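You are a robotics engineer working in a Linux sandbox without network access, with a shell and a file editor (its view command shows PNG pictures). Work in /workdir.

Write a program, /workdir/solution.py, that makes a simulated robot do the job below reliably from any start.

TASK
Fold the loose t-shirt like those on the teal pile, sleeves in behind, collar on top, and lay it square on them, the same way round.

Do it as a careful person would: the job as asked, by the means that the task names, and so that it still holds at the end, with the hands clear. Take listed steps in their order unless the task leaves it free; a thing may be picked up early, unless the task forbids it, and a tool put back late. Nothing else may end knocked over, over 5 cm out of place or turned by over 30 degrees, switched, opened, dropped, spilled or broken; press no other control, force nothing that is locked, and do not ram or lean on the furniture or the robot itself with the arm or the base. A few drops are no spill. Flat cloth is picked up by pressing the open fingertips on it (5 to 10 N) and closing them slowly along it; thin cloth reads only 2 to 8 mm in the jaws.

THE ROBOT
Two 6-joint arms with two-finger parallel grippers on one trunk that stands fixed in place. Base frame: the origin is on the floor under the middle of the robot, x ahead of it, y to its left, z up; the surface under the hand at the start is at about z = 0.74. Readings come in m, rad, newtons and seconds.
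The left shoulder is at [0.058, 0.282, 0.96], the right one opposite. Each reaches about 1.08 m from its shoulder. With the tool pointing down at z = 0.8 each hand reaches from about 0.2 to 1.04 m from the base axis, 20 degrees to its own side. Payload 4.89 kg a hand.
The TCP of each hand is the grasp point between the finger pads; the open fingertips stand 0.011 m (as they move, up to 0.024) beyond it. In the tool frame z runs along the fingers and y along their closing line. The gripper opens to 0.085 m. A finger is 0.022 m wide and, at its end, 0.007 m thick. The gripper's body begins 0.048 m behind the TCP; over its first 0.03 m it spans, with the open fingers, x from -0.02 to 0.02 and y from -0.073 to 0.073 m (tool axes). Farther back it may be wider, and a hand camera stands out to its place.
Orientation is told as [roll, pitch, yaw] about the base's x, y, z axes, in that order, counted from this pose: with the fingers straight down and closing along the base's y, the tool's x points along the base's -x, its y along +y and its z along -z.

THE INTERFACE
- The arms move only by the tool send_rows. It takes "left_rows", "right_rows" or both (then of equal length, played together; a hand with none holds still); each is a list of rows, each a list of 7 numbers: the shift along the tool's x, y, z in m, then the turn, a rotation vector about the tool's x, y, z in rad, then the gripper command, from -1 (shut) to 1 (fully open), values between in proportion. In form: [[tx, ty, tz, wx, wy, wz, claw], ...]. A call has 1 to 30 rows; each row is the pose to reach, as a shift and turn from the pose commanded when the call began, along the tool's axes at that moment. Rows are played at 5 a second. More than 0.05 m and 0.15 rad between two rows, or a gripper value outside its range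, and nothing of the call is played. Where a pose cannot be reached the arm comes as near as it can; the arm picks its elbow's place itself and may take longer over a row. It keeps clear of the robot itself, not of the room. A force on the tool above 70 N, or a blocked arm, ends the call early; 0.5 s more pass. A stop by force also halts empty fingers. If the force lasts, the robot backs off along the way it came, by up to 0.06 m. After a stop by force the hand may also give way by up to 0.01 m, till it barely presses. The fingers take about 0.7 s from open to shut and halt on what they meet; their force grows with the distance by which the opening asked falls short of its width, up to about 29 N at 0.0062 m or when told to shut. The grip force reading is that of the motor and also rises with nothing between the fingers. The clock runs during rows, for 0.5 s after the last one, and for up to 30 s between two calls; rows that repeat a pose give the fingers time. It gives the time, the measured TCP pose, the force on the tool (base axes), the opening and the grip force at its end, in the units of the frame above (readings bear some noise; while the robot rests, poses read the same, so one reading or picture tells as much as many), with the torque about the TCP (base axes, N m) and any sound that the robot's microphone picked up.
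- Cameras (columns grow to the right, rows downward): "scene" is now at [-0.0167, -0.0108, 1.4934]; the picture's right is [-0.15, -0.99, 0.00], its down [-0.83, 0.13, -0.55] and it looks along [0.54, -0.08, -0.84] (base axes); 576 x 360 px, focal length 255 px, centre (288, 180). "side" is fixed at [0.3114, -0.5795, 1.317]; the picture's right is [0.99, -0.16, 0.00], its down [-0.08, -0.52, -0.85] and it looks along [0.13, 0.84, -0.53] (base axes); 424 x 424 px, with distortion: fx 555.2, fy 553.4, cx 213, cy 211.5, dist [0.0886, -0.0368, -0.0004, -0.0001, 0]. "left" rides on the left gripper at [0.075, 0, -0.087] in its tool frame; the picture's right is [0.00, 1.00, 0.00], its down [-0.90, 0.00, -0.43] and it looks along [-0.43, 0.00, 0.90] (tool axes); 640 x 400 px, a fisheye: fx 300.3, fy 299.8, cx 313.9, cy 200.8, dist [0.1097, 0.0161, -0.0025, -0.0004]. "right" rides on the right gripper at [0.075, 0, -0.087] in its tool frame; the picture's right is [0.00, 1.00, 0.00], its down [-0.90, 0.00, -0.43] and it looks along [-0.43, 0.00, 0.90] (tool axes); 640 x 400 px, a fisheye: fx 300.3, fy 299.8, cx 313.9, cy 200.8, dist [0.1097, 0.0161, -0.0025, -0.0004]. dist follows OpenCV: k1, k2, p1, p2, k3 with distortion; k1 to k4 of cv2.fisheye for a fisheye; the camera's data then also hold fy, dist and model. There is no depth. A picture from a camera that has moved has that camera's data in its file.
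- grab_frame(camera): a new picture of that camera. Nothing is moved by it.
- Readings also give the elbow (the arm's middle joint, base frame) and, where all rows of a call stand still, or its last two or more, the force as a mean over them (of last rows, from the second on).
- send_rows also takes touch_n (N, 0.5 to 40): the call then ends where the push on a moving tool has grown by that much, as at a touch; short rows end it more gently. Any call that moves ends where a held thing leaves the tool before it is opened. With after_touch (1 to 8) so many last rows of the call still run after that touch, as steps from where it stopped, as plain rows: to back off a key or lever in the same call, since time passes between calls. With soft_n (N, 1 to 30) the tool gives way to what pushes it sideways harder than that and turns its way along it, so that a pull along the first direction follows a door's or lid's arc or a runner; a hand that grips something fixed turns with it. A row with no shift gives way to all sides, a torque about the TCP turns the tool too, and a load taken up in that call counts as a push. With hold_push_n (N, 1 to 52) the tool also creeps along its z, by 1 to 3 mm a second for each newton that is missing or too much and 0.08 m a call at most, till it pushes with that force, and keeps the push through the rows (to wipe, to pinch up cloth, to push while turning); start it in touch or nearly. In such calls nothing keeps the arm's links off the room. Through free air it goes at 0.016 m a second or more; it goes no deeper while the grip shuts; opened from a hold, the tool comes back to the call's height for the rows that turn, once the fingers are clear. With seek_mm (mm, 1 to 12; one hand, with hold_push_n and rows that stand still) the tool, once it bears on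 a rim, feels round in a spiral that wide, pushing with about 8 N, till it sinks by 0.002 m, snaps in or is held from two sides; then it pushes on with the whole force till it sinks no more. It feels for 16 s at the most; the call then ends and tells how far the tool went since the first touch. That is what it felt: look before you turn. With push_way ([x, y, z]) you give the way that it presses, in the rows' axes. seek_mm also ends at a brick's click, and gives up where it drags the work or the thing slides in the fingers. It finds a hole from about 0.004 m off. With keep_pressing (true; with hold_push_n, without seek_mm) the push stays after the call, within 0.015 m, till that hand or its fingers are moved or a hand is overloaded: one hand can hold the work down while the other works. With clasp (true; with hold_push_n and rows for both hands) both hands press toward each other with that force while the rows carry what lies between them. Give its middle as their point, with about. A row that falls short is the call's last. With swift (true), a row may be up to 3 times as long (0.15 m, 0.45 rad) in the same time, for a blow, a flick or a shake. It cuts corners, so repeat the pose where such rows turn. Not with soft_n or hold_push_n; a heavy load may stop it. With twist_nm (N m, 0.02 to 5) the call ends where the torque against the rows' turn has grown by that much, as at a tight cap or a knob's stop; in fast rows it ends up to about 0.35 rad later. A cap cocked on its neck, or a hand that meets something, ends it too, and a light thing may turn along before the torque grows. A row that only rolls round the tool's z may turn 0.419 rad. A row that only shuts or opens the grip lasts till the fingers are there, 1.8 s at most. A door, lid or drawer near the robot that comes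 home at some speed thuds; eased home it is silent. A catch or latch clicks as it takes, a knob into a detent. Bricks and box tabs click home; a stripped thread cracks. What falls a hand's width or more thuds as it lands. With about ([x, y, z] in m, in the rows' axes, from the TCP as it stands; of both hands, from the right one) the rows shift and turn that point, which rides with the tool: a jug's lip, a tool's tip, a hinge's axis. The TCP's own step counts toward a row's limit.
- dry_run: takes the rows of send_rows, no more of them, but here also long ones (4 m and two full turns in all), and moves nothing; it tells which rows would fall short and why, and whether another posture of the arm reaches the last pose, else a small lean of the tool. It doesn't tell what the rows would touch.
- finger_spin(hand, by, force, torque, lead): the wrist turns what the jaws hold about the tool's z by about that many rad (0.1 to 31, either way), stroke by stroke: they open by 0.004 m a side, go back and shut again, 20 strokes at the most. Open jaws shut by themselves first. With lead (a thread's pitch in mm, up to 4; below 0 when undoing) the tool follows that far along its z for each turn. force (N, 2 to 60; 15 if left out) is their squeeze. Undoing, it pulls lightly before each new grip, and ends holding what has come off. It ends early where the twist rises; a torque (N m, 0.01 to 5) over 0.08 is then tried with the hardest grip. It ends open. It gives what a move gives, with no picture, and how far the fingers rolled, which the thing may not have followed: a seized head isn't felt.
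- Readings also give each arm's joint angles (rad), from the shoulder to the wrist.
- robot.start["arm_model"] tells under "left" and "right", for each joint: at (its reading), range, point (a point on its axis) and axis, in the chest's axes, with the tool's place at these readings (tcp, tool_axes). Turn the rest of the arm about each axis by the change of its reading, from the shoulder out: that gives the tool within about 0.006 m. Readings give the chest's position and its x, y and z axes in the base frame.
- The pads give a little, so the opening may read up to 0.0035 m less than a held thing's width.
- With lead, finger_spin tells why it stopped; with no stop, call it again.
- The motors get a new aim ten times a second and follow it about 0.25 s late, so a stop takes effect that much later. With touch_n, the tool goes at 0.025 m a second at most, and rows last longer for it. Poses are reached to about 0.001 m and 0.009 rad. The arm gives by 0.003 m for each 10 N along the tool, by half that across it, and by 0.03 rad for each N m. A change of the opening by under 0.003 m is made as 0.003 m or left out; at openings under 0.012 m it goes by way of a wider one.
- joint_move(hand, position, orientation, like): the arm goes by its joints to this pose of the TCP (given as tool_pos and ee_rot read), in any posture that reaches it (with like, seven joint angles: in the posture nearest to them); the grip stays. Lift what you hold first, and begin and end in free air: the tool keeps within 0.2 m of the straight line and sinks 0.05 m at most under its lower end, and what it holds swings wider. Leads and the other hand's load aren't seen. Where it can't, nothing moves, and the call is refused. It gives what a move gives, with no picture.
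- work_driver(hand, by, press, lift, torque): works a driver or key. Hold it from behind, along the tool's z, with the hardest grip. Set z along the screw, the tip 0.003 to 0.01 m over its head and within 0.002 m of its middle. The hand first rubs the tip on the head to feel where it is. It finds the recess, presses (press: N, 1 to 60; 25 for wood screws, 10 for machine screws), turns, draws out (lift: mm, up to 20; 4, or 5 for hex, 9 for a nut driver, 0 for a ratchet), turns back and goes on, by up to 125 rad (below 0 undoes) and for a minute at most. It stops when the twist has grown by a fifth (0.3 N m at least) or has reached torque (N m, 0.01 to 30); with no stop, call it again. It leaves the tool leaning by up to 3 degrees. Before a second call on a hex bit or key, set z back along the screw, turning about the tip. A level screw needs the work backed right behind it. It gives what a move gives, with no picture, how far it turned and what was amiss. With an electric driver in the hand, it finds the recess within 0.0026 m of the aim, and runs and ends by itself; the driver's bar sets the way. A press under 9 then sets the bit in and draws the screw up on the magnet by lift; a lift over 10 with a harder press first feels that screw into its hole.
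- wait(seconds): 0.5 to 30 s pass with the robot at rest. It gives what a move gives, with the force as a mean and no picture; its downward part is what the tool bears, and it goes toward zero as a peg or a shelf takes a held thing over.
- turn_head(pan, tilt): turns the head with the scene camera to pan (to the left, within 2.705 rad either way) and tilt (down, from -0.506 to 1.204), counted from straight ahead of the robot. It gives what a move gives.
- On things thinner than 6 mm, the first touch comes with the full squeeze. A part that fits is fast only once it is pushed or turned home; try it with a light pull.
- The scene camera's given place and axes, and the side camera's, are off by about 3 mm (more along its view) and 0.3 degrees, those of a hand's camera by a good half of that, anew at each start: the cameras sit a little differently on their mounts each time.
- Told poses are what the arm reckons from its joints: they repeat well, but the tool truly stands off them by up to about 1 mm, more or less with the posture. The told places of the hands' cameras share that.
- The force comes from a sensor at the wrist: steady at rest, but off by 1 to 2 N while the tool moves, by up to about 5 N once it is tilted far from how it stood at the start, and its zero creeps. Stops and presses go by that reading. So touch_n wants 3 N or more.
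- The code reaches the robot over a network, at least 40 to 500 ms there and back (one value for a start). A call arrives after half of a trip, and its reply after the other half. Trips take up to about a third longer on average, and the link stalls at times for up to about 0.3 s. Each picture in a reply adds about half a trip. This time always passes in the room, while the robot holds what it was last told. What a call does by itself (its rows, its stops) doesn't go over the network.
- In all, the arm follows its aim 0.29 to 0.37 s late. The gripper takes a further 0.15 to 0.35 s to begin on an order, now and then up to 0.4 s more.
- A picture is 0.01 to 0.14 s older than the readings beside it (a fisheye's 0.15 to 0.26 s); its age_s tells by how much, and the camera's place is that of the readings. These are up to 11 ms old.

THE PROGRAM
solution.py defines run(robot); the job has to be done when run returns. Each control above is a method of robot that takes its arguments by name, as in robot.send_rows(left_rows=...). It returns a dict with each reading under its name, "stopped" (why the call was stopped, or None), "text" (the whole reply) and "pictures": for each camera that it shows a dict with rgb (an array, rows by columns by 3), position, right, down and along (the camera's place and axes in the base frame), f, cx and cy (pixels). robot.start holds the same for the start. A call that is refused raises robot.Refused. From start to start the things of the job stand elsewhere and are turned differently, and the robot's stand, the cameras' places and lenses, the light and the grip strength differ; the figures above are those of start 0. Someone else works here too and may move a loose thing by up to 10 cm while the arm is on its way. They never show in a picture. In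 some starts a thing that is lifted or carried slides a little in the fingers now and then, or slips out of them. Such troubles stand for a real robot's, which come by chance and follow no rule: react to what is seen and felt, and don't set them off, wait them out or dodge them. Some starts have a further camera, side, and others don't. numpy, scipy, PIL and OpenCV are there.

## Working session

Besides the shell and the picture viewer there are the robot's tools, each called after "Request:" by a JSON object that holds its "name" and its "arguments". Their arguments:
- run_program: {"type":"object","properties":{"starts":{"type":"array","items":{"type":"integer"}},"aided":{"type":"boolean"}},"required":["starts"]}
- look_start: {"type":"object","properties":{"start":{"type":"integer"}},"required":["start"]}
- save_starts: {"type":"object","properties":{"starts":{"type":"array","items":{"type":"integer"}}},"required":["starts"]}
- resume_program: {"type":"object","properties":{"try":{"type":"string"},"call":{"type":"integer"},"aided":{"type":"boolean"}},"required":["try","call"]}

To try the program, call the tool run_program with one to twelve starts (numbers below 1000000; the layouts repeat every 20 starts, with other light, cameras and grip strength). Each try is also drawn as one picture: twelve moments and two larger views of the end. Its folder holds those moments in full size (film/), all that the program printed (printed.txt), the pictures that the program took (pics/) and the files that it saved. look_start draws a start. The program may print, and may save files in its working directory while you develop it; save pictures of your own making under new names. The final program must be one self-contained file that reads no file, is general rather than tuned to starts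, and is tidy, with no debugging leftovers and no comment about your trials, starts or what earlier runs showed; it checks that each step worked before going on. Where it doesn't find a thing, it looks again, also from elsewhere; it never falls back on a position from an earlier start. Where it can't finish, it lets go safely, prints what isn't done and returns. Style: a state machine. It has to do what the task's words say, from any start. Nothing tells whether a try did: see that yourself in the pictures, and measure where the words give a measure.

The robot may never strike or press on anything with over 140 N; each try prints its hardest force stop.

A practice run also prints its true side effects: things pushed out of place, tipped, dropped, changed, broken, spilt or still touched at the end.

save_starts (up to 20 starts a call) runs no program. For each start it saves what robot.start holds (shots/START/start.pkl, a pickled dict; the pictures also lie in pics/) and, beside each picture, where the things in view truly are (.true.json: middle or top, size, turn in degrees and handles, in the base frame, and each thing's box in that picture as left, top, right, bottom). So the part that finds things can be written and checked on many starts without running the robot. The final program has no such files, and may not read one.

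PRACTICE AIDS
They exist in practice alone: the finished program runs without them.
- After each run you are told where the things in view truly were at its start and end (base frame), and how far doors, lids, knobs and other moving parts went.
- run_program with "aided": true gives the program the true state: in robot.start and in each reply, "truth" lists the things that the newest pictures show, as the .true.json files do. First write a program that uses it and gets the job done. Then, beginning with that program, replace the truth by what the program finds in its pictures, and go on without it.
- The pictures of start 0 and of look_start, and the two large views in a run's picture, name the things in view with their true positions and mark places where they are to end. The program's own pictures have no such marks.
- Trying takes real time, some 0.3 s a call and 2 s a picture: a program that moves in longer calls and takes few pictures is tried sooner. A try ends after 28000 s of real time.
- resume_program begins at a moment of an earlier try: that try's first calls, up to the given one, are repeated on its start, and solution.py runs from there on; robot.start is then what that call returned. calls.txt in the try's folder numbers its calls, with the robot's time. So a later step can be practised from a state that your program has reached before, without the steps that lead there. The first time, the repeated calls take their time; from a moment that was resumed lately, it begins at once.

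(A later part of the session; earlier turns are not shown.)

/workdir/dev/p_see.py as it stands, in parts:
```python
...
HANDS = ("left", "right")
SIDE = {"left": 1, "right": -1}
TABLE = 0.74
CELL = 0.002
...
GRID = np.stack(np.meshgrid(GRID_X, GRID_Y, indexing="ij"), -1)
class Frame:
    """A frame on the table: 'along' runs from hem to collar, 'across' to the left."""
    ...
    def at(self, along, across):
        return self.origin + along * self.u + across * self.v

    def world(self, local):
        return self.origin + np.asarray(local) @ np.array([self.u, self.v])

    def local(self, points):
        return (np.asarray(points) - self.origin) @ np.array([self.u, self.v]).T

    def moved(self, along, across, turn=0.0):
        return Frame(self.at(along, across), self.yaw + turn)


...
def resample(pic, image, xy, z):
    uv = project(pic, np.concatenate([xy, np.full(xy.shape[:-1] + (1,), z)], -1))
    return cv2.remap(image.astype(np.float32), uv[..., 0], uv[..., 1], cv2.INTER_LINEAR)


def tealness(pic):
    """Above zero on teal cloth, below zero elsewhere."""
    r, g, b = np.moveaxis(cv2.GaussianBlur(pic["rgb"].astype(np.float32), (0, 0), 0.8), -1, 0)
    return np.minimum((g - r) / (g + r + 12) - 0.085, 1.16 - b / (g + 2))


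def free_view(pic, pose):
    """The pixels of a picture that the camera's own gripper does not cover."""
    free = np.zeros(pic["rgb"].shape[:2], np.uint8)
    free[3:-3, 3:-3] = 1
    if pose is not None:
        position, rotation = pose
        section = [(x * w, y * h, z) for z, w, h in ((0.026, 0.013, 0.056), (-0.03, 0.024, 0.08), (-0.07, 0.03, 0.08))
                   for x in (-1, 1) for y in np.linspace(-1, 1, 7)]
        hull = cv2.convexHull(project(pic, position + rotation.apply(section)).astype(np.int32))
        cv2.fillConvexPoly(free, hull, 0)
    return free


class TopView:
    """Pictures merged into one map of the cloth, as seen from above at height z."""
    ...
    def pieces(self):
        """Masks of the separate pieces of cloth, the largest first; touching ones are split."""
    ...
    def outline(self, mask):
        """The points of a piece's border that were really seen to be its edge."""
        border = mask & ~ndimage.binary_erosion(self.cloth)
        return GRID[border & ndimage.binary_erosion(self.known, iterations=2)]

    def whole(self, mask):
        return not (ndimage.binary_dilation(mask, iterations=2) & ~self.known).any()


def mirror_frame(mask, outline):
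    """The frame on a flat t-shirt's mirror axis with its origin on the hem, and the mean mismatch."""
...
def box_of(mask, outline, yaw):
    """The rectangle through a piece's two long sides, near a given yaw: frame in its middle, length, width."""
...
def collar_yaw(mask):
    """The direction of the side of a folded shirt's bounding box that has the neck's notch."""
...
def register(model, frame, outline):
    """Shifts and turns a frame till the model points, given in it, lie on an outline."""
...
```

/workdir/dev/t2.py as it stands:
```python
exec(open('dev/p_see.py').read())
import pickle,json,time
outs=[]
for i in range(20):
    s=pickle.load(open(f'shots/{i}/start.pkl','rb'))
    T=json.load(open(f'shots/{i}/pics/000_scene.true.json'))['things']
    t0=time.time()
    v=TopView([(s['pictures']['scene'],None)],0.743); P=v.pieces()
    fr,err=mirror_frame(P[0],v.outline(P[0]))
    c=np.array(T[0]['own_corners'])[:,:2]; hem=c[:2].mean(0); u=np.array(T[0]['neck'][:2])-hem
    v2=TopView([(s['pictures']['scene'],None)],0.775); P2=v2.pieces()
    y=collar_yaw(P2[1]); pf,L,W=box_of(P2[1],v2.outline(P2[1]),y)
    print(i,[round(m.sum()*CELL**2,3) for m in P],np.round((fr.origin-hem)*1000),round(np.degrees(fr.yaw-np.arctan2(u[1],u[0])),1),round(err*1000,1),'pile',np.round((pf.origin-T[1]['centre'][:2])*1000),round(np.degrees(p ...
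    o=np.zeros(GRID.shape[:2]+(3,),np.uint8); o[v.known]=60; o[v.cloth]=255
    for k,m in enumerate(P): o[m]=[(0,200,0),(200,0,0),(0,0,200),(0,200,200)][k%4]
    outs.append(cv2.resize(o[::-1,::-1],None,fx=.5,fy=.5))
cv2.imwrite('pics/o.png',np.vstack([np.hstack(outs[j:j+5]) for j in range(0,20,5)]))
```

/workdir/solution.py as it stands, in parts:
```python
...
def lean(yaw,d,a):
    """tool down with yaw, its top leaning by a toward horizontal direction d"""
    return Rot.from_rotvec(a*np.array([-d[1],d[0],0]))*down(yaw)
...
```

View /workdir/pics/o.png

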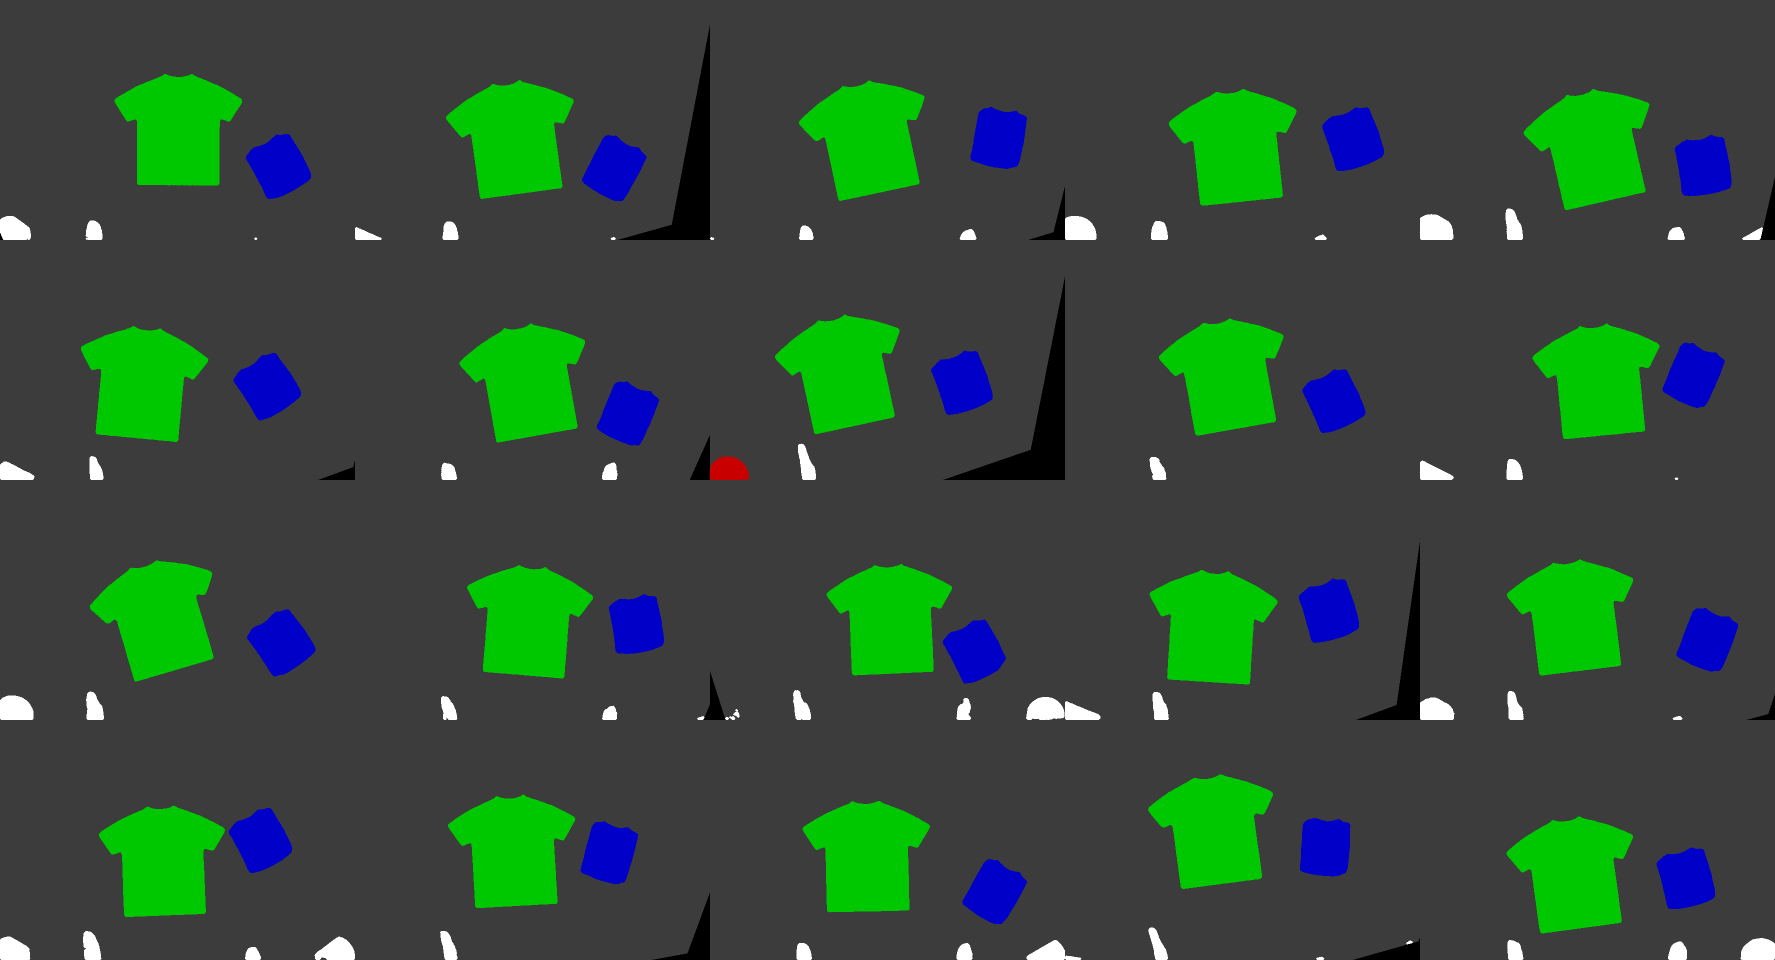

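```bash
cd /workdir; python3 - <<'EOF'
import pickle,numpy as np,cv2
for i in range(0,20,2):
    s=pickle.load(open(f'shots/{i}/start.pkl','rb'))
    im=cv2.GaussianBlur(s['pictures']['scene']['rgb'].astype(np.float32),(0,0),0.8); r,g,b=np.moveaxis(im,-1,0)
    pale=(np.abs(g-r)<0.15*g)&(b>0.7*g)&(g>90); w=np.median(im[pale]/g[pale][:,None],0)
    m=(g-r)/(g+r+12)>0.085
    q=(b/w[2]/(g+2))[m]; print(i,np.round(w,2),np.histogram(q,np.arange(0.95,1.5,0.04))[0])
EOF
cat > dev/p_move.py <<'EOF'


FINGER = 0.024
OPEN = 0.085
POINTING_DOWN = Rotation.from_matrix(np.diag([-1.0, 1.0, -1.0]))


class Trouble(Exception):
    """A step did not work out."""


def tool_pose(xy, height, yaw, lean=(0.0, 0.0)):
    """The TCP pose with the shut fingertips at a height over the table; lean is where the wrist tips to (rad)."""
    rotation = Rotation.from_rotvec([-lean[1], lean[0], 0]) * Rotation.from_euler("z", yaw) * POINTING_DOWN
    return np.array([xy[0], xy[1], TABLE + height]) - rotation.apply([0, 0, FINGER]), rotation


class Hands:
    """Both arms, moved by absolute poses."""

    def __init__(self, robot):
        self.robot, self.reply = robot, robot.start
        self.opening = {h: (w if w > 0.015 else 0.0) for h in HANDS for w in [self.width(h)]}

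    def pose(self, hand):
        return (np.array(self.reply[hand + "_tool_pos"], float),
                Rotation.from_euler("xyz", self.reply[hand + "_ee_rot"]) * POINTING_DOWN)

    def width(self, hand):
        return self.reply[hand + "_grip_width"]

    def rows(self, hand, poses, openings):
        position, rotation = self.pose(hand)
        back = rotation.inv()
        return [[*back.apply(p - position).tolist(), *(back * r).as_rotvec().tolist(), 2 * min(w, OPEN) / OPEN - 1]
                for (p, r), w in zip(poses, openings)]

    def send(self, rows, **options):
        self.reply = self.robot.send_rows(**{h + "_rows": r for h, r in rows.items()}, **options)
        log(self, options)  # DEV
        return self.reply["stopped"]

    def move(self, stations, step=0.045, opening=None):
        """Runs through stations, each a dict of the hands' poses, in straight lines."""
        hands = list(stations[0])
        last, track = {h: self.pose(h) for h in hands}, {h: [] for h in hands}
        for station in stations:
            turns = {h: (last[h][1].inv() * station[h][1]).as_rotvec() for h in hands}
            count = int(max(max(np.linalg.norm(station[h][0] - last[h][0]) / step, np.linalg.norm(turns[h]) / 0.13)
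                            for h in hands)) + 1
            for h in hands:
                track[h] += [(last[h][0] + (station[h][0] - last[h][0]) * t, last[h][1] * Rotation.from_rotvec(turns[h] * t))
                             for t in np.arange(1, count + 1) / count]
            last = station
        if opening is not None:
            self.opening.update({h: opening for h in hands})
        for first in range(0, len(track[hands[0]]), 30):
            part = {h: track[h][first:first + 30] for h in hands}
            stopped = self.send({h: self.rows(h, part[h], [self.opening[h]] * 30) for h in hands})
            miss = max(np.linalg.norm(self.pose(h)[0] - part[h][-1][0]) for h in hands)
            if stopped or miss > 0.012:
                print('   !!', self.reply['text'].replace('\n', ' / '))  # DEV
                raise Trouble(stopped or "an arm fell short of its goal")

    def in_reach(self, stations):
        rows = {h + "_rows": self.rows(h, [s[h] for s in stations], [0.0] * len(stations)) for h in stations[0]}
        try:
            text = self.robot.dry_run(**rows)["text"]
        except self.robot.Refused:
            return False
        if "fall short" in text: print('   dry:', text[:150].replace('\n', ' / '))  # DEV
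        return "fall short" not in text

    def jaws(self, hands, openings, **options):
        """Works the fingers on the spot."""
        self.opening.update({h: openings[-1] for h in hands})
        if self.send({h: [[0, 0, 0, 0, 0, 0, 2 * w / OPEN - 1] for w in openings] for h in hands}, **options):
            raise Trouble(self.reply["stopped"])

    def shot(self, camera):
        pic = dict(self.robot.grab_frame(camera=camera)["pictures"][camera])
        pic.update({key: np.asarray(pic[key], float) for key in ("position", "right", "down", "along")})
        return pic, self.pose(camera) if camera in HANDS else None
EOF
cat > dev/p_dev.py <<'EOF'


import time, sys, pickle
T0 = time.time()
np.set_printoptions(suppress=True, precision=3, linewidth=200)
def log(b, options=None):
    L = b.reply; f = sys._getframe(1)
    while f.f_code.co_name in ('send', 'move', 'jaws'): f = f.f_back
    print(f"{f.f_code.co_name[:10]:10s} t={L['time']:.0f} w={time.time()-T0:.0f}", *[f"| {np.int32(np.round(np.array(L[h+'_tool_pos'])*1000))} Fz{L[h+'_ft_force'][2]:.0f} w={L[h+'_grip_width']*1000:.1f} g={L[h+'_grip_force']:.0f}" for h in HANDS], L['stopped'] or '', flush=True)
def things(r):
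    T = r.get('truth') or []
    return T['things'] if isinstance(T, dict) else T
def truth(b, fr, tag, cam='scene'):
    if 'truth' not in b.robot.start: return
    for t in things(b.robot.grab_frame(camera=cam)):
        if t['name'] == 'teal t-shirt':
            f = lambda p: [int(round(1000*x)) for x in (*fr.local(p[:2]), p[2]-TABLE)]
            print('TRUTH', tag, 'own', [f(p) for p in t['own_corners']], 'neck', f(t['neck']), 'hull', [f(p)[:2] for p in t['corners']], 'top', t['top_z'], {k: t[k] for k in t if k not in ('own_corners', 'neck', 'corners', 'top_z', 'name', 'box', 'centre')})
def layout(robot):
    C = [(0.539,-0.014),(0.506,0.06),(0.512,0.069),(0.478,0.013),(0.477,0.009),(0.497,0.13),(0.501,0.008),(0.54,0.176),(0.534,0.049),(0.511,-0.014),(0.512,0.068),(0.508,0.002),(0.514,-0.024),(0.481,0.11),(0.524,0.085),(0.504,0.043),(0.545,0.063),(0.526,0.066),(0.633,0.099),(0.457,0.084)]
    t = [t for t in things(robot.start) if t['name'] == 'teal t-shirt']
    return int(np.argmin(np.linalg.norm(np.array(C)-t[0]['centre'][:2], axis=1))) if t else 0
def dump(name, shots):
    pickle.dump([(p, None if q is None else (q[0], q[1].as_quat())) for p, q in shots], open(name+'.pkl', 'wb'))
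def ortho(pic, fr, z, a0, a1, w, res=0.001):
    A, B = np.meshgrid(np.arange(a1, a0, -res), np.arange(w, -w, -res), indexing='ij')
    return np.uint8(resample(pic, pic['rgb'], fr.world(np.stack([A, B], -1)), z))[..., ::-1].copy()
EOF
cat > dev/e6.py <<'EOF'


def pair(frame, along, apart, height, back=(0, 0), out=0.0):
    return {h: tool_pose(frame.at(along, SIDE[h] * apart), height, frame.yaw - SIDE[h] * np.pi / 2,
                         -b * frame.u + SIDE[h] * out * frame.v) for h, b in zip(HANDS, back)}

def survey(b, frame, along, apart, name, z=0.744):
    b.move([pair(frame, along, apart, 0.285)], opening=OPEN)
    shots = [b.shot(h) for h in HANDS]; dump(name, shots)
    view = TopView(shots, z)
    mask = min(view.pieces(), key=lambda m: np.linalg.norm(GRID[m].mean(0) - frame.at(along, 0)))
    print('survey', name, 'area', round(mask.sum()*CELL**2, 4), 'whole', view.whole(mask))
    return mask, view.outline(mask)

def pinch(b, spots, yaws, W, F, n):
    b.move([{h: tool_pose(spots[h], z, yaws[h]) for h in spots} for z in (0.09, 0.012)], opening=W)
    b.jaws(spots, [W] * 6, hold_push_n=F)
    b.jaws(spots, list(np.linspace(W, 0.012, n + 1)[1:]) + [0], hold_push_n=F)

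def side_fold(b, fr, s, f, top, over, tilt):
    o = s * fr.v
    near, far = ('right', 'left') if s > 0 else ('left', 'right')
    pts = {near: fr.at(0.02, s * f), far: fr.at(top - 0.022, s * f)}
    pinch(b, pts, {h: fr.yaw for h in HANDS}, 0.033, 7, 3)
    pts[near] = pts[near] - 0.002 * fr.u; pts[far] = pts[far] + 0.002 * fr.u
    way = lambda L: [{h: tool_pose(pts[h] + y * o, z, fr.yaw, a * tilt * o) for h in HANDS} for y, z, a in L]
    b.move(way([(-0.01, 0.03, 0), (-0.06, 0.11, 0), (-0.15, 0.17, 0), (-0.13, 0.14, 0), (-0.07, 0.07, 0.5), (-0.03, 0.03, 1), (over, 0.008, 1)]), step=0.025)
    b.jaws(HANDS, [0.02])
    b.move(way([(over + 0.012, 0.035, 1), (over + 0.01, 0.14, 0)]), step=0.03)

def run(robot):
    b = Hands(robot); k = layout(robot)
    W, F, inset, tilt = {3: (0.045, 7, 0.010, 0.3), 16: (0.06, 7, 0.010, 0.0), 17: (0.045, 10, 0.022, 0.3), 4: (0.06, 10, 0.022, 0.15),
                         9: (0.06, 7, 0.016, 0.3), 10: (0.075, 10, 0.016, 0.0)}[k]
    print('PARAM', k, W, F, inset, tilt)
    sc = b.shot('scene')
    view = TopView([sc], 0.743); m = view.pieces()[0]
    fr, _ = mirror_frame(m, view.outline(m))
    view = TopView([sc], 0.775); m = view.pieces()[1]
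    pf, L, Wd = box_of(m, view.outline(m), collar_yaw(m))
    shots = []
    for dx in (0.0, 0.08):
        b.move([{'right': tool_pose(pf.at(0.0, 0) + [0.06 + dx, 0], 0.27, 0, (0.3, 0))}], opening=OPEN)
        shots.append(b.shot('right'))
    dump('pile', shots)
    view = TopView(shots[:1], 0.772); m = min(view.pieces(), key=lambda m: np.linalg.norm(GRID[m].mean(0) - pf.origin))
    t = max([t for t in things(robot.start) if 'folded' in t['name']], key=lambda t: t['centre'][2])
    tf = Frame(t['centre'][:2], np.radians(t['yaw'] + 90))
    try:
        pf, L, Wd = box_of(m, view.outline(m), pf.yaw); print('pile', view.whole(m), tf.local(pf.origin), np.degrees(pf.yaw - tf.yaw), L, Wd)
    except Exception as e: print(e)
    mask, ol = survey(b, fr, 0.23, 0.13, 'flat')
    fr, err = mirror_frame(mask, ol); model = fr.local(ol); truth(b, fr, 'flat')
    f = 0.088
    top = np.median(model[(np.abs(np.abs(model[:, 1]) - f) < 0.005) & (model[:, 0] > 0.2), 0]); print('top', top, model[:, 0].max(), err)
    side_fold(b, fr, 1, f, top, 0.014, tilt)
    mask, ol = survey(b, fr, 0.23, 0.13, 'one')
    fr, d = register(model[model[:, 1] < 0.04], fr, ol); print('reg', np.percentile(d, [50, 90, 100])); truth(b, fr, 'one')
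    side_fold(b, fr, -1, f, top, 0.012, tilt)
    mask, ol = survey(b, fr, 0.23, 0.10, 'strip', 0.746)
    sf, L, Wd = box_of(mask, ol, fr.yaw); sf = sf.moved(-L / 2, 0); print('strip', L, Wd); truth(b, sf, 'strip')
    lat = Wd / 2 - inset; s = 0.212; H = 0.041
    e = tf.moved(-0.1145, 0)
    b.move([pair(sf, s, lat, 0.2)])
    for al, an, out in [(0.8, 0.2, 0.1), (0.8, 0.0, 0.2), (0.8, -0.15, 0.2), (0.8, -0.3, 0.2), (0.8, -0.4, 0.3)]:
        way = [pair(sf, s, lat, 0.29, (0.2, 0.1), out)] + [pair(e, x, lat, z, (an + (al - an) * w, an + (0.2 - an) * w), out) for x, z, w in
              ((0.27, 0.29, 1), (0.265, 0.245, 1), (0.19, 0.19, 0.7), (0.10, 0.12, 0.3), (0.04, 0.075, 0), (0.008, H + 0.014, 0))]
        if b.in_reach(way): break
    print('leans', al, an, out)
    pinch(b, {h: sf.at(s, SIDE[h] * lat) for h in HANDS}, {h: sf.yaw - SIDE[h] * np.pi / 2 for h in HANDS}, W, F, int((W - 0.012) / 0.0065))
    b.move([pair(sf, s, lat, 0.1)] + way[:1], step=0.025); b.shot('left'); truth(b, sf, 'hang', 'right')
    b.move(way[1:2], step=0.025); truth(b, e, 'over', 'left')
    b.move(way[2:], step=0.02); truth(b, e, 'laid', 'left')
    b.jaws(HANDS, [0.028])
    b.move([pair(e, 0.005, lat, H + 0.05, (an, an), out), pair(e, 0.06, lat, 0.2, (an, an), out), pair(e, 0.1, 0.15, 0.27, (0.2, 0), out)], step=0.03)
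    b.move([{'left': tool_pose((0.5, 0.2), 0.27, -0.8), 'right': tool_pose(tf.origin + [0.06, 0], 0.27, 0, (0.3, 0))}], opening=OPEN)
    truth(b, e, 'end')
    sh = b.shot('right'); dump('end', [sh])
    o = ortho(sh[0], tf, 0.79, -0.18, 0.18, 0.16); cv2.rectangle(o, (160 - 95, 180 - 114), (160 + 95, 180 + 114), (0, 0, 255)); cv2.imwrite('end.png', o)
EOF
python3 - <<'EOF'
s=open('/workdir/dev/p_see.py').read()
old=s[s.index('    r, g, b = np.moveaxis(cv2.Gauss'):s.index('def free_view')]
s=s.replace(old,'''    rgb = cv2.GaussianBlur(pic["rgb"].astype(np.float32), (0, 0), 0.8)
    r, g, b = np.moveaxis(rgb, -1, 0)
    pale = (np.abs(g - r) < 0.15 * g) & (b > 0.7 * g) & (g > 70)
    white = np.median(rgb[pale] / g[pale][:, None], 0) if pale.sum() > 500 else np.array([1.06, 1.0, 0.9])
    r, b = r / white[0], b / white[2]
    return np.minimum((g - r) / (g + r + 12) - 0.11, 1.2 - b / (g + 2))


''')
open('/workdir/dev/p_see.py','w').write(s)
EOF
python3 dev/t2.py | cut -c1-150 | head -8; cat dev/p_see.py dev/p_move.py dev/p_dev.py dev/e6.py > solution.py; python3 -c "import solution"
```

```text
0 [1.09 1.   0.86] [   21   537  5797  5808   262  8143 12702   561     0     0     0     0
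     0]
2 [1.05 1.   0.89] [   38   238  1814 10473   561  1815  5615 14737   118     0     0     0
     0]
4 [1.03 1.   0.87] [    1   375  1940 13214   497  1639  4212  4552    92     0     0     0
     0]
6 [1.08 1.   0.88] [   48   606  7305 10084    89   745  2750  1624     0     0     0     0
     0]
8 [1.08 1.   0.87] [   4  207 1483 8013  541 1444 6374 4826  542    0    0    0    0]
10 [1.05 1.   0.86] [   3  426 2864 7651  742 1893 7656 5871  417    0    0    0    0]
12 [1.13 1.   0.85] [  123  1004 10459  2878  1010  4675  4308   620     0     0     0     0
     0]
14 [1.08 1.   0.85] [    2    41   440  3345  7695   846  2803 10143  1869   555     0     0
     0]
16 [1.09 1.   0.84] [  75  588 5259 7639  353 2884 8824 4294   15    0    0    0    0]
18 [1.1  1.   0.85] [    0    45   738  5030  2112  1167  5362 19708  1376   144     0     0
     0]
0 [np.float64(0.159), np.float64(0.044)] [11. -2.] 0.3 0.5 pile [4. 2.] -0.3 0.218 0.193 0.2
1 [np.float64(0.16), np.float64(0.042)] [10.  3.] 0.6 1.0 pile [3. 9.] 0.3 0.225 0.181 0.2
2 [np.float64(0.159), np.float64(0.044)] [3. 1.] -0.1 1.1 pile [-8.  5.] -0.9 0.224 0.187 0.2
3 [np.float64(0.159), np.float64(0.044)] [6. 4.] -0.1 1.0 pile [-3.  7.] -0.6 0.218 0.194 0.2
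4 [np.float64(0.159), np.float64(0.044)] [4. 2.] -0.4 0.9 pile [-7.  7.] -1.3 0.219 0.192 0.2
5 [np.float64(0.159), np.float64(0.045)] [ 0. -1.] 0.3 1.0 pile [-5.  1.] -0.7 0.219 0.197 0.2
6 [np.float64(0.158), np.float64(0.042)] [5. 3.] 0.0 0.8 pile [-4.  8.] -0.6 0.222 0.183 0.2
7 [np.float64(0.157), np.float64(0.044)] [ 3. -8.] -0.0 1.0 pile [-7. -4.] -0.4 0.22 0.191 0.2
```

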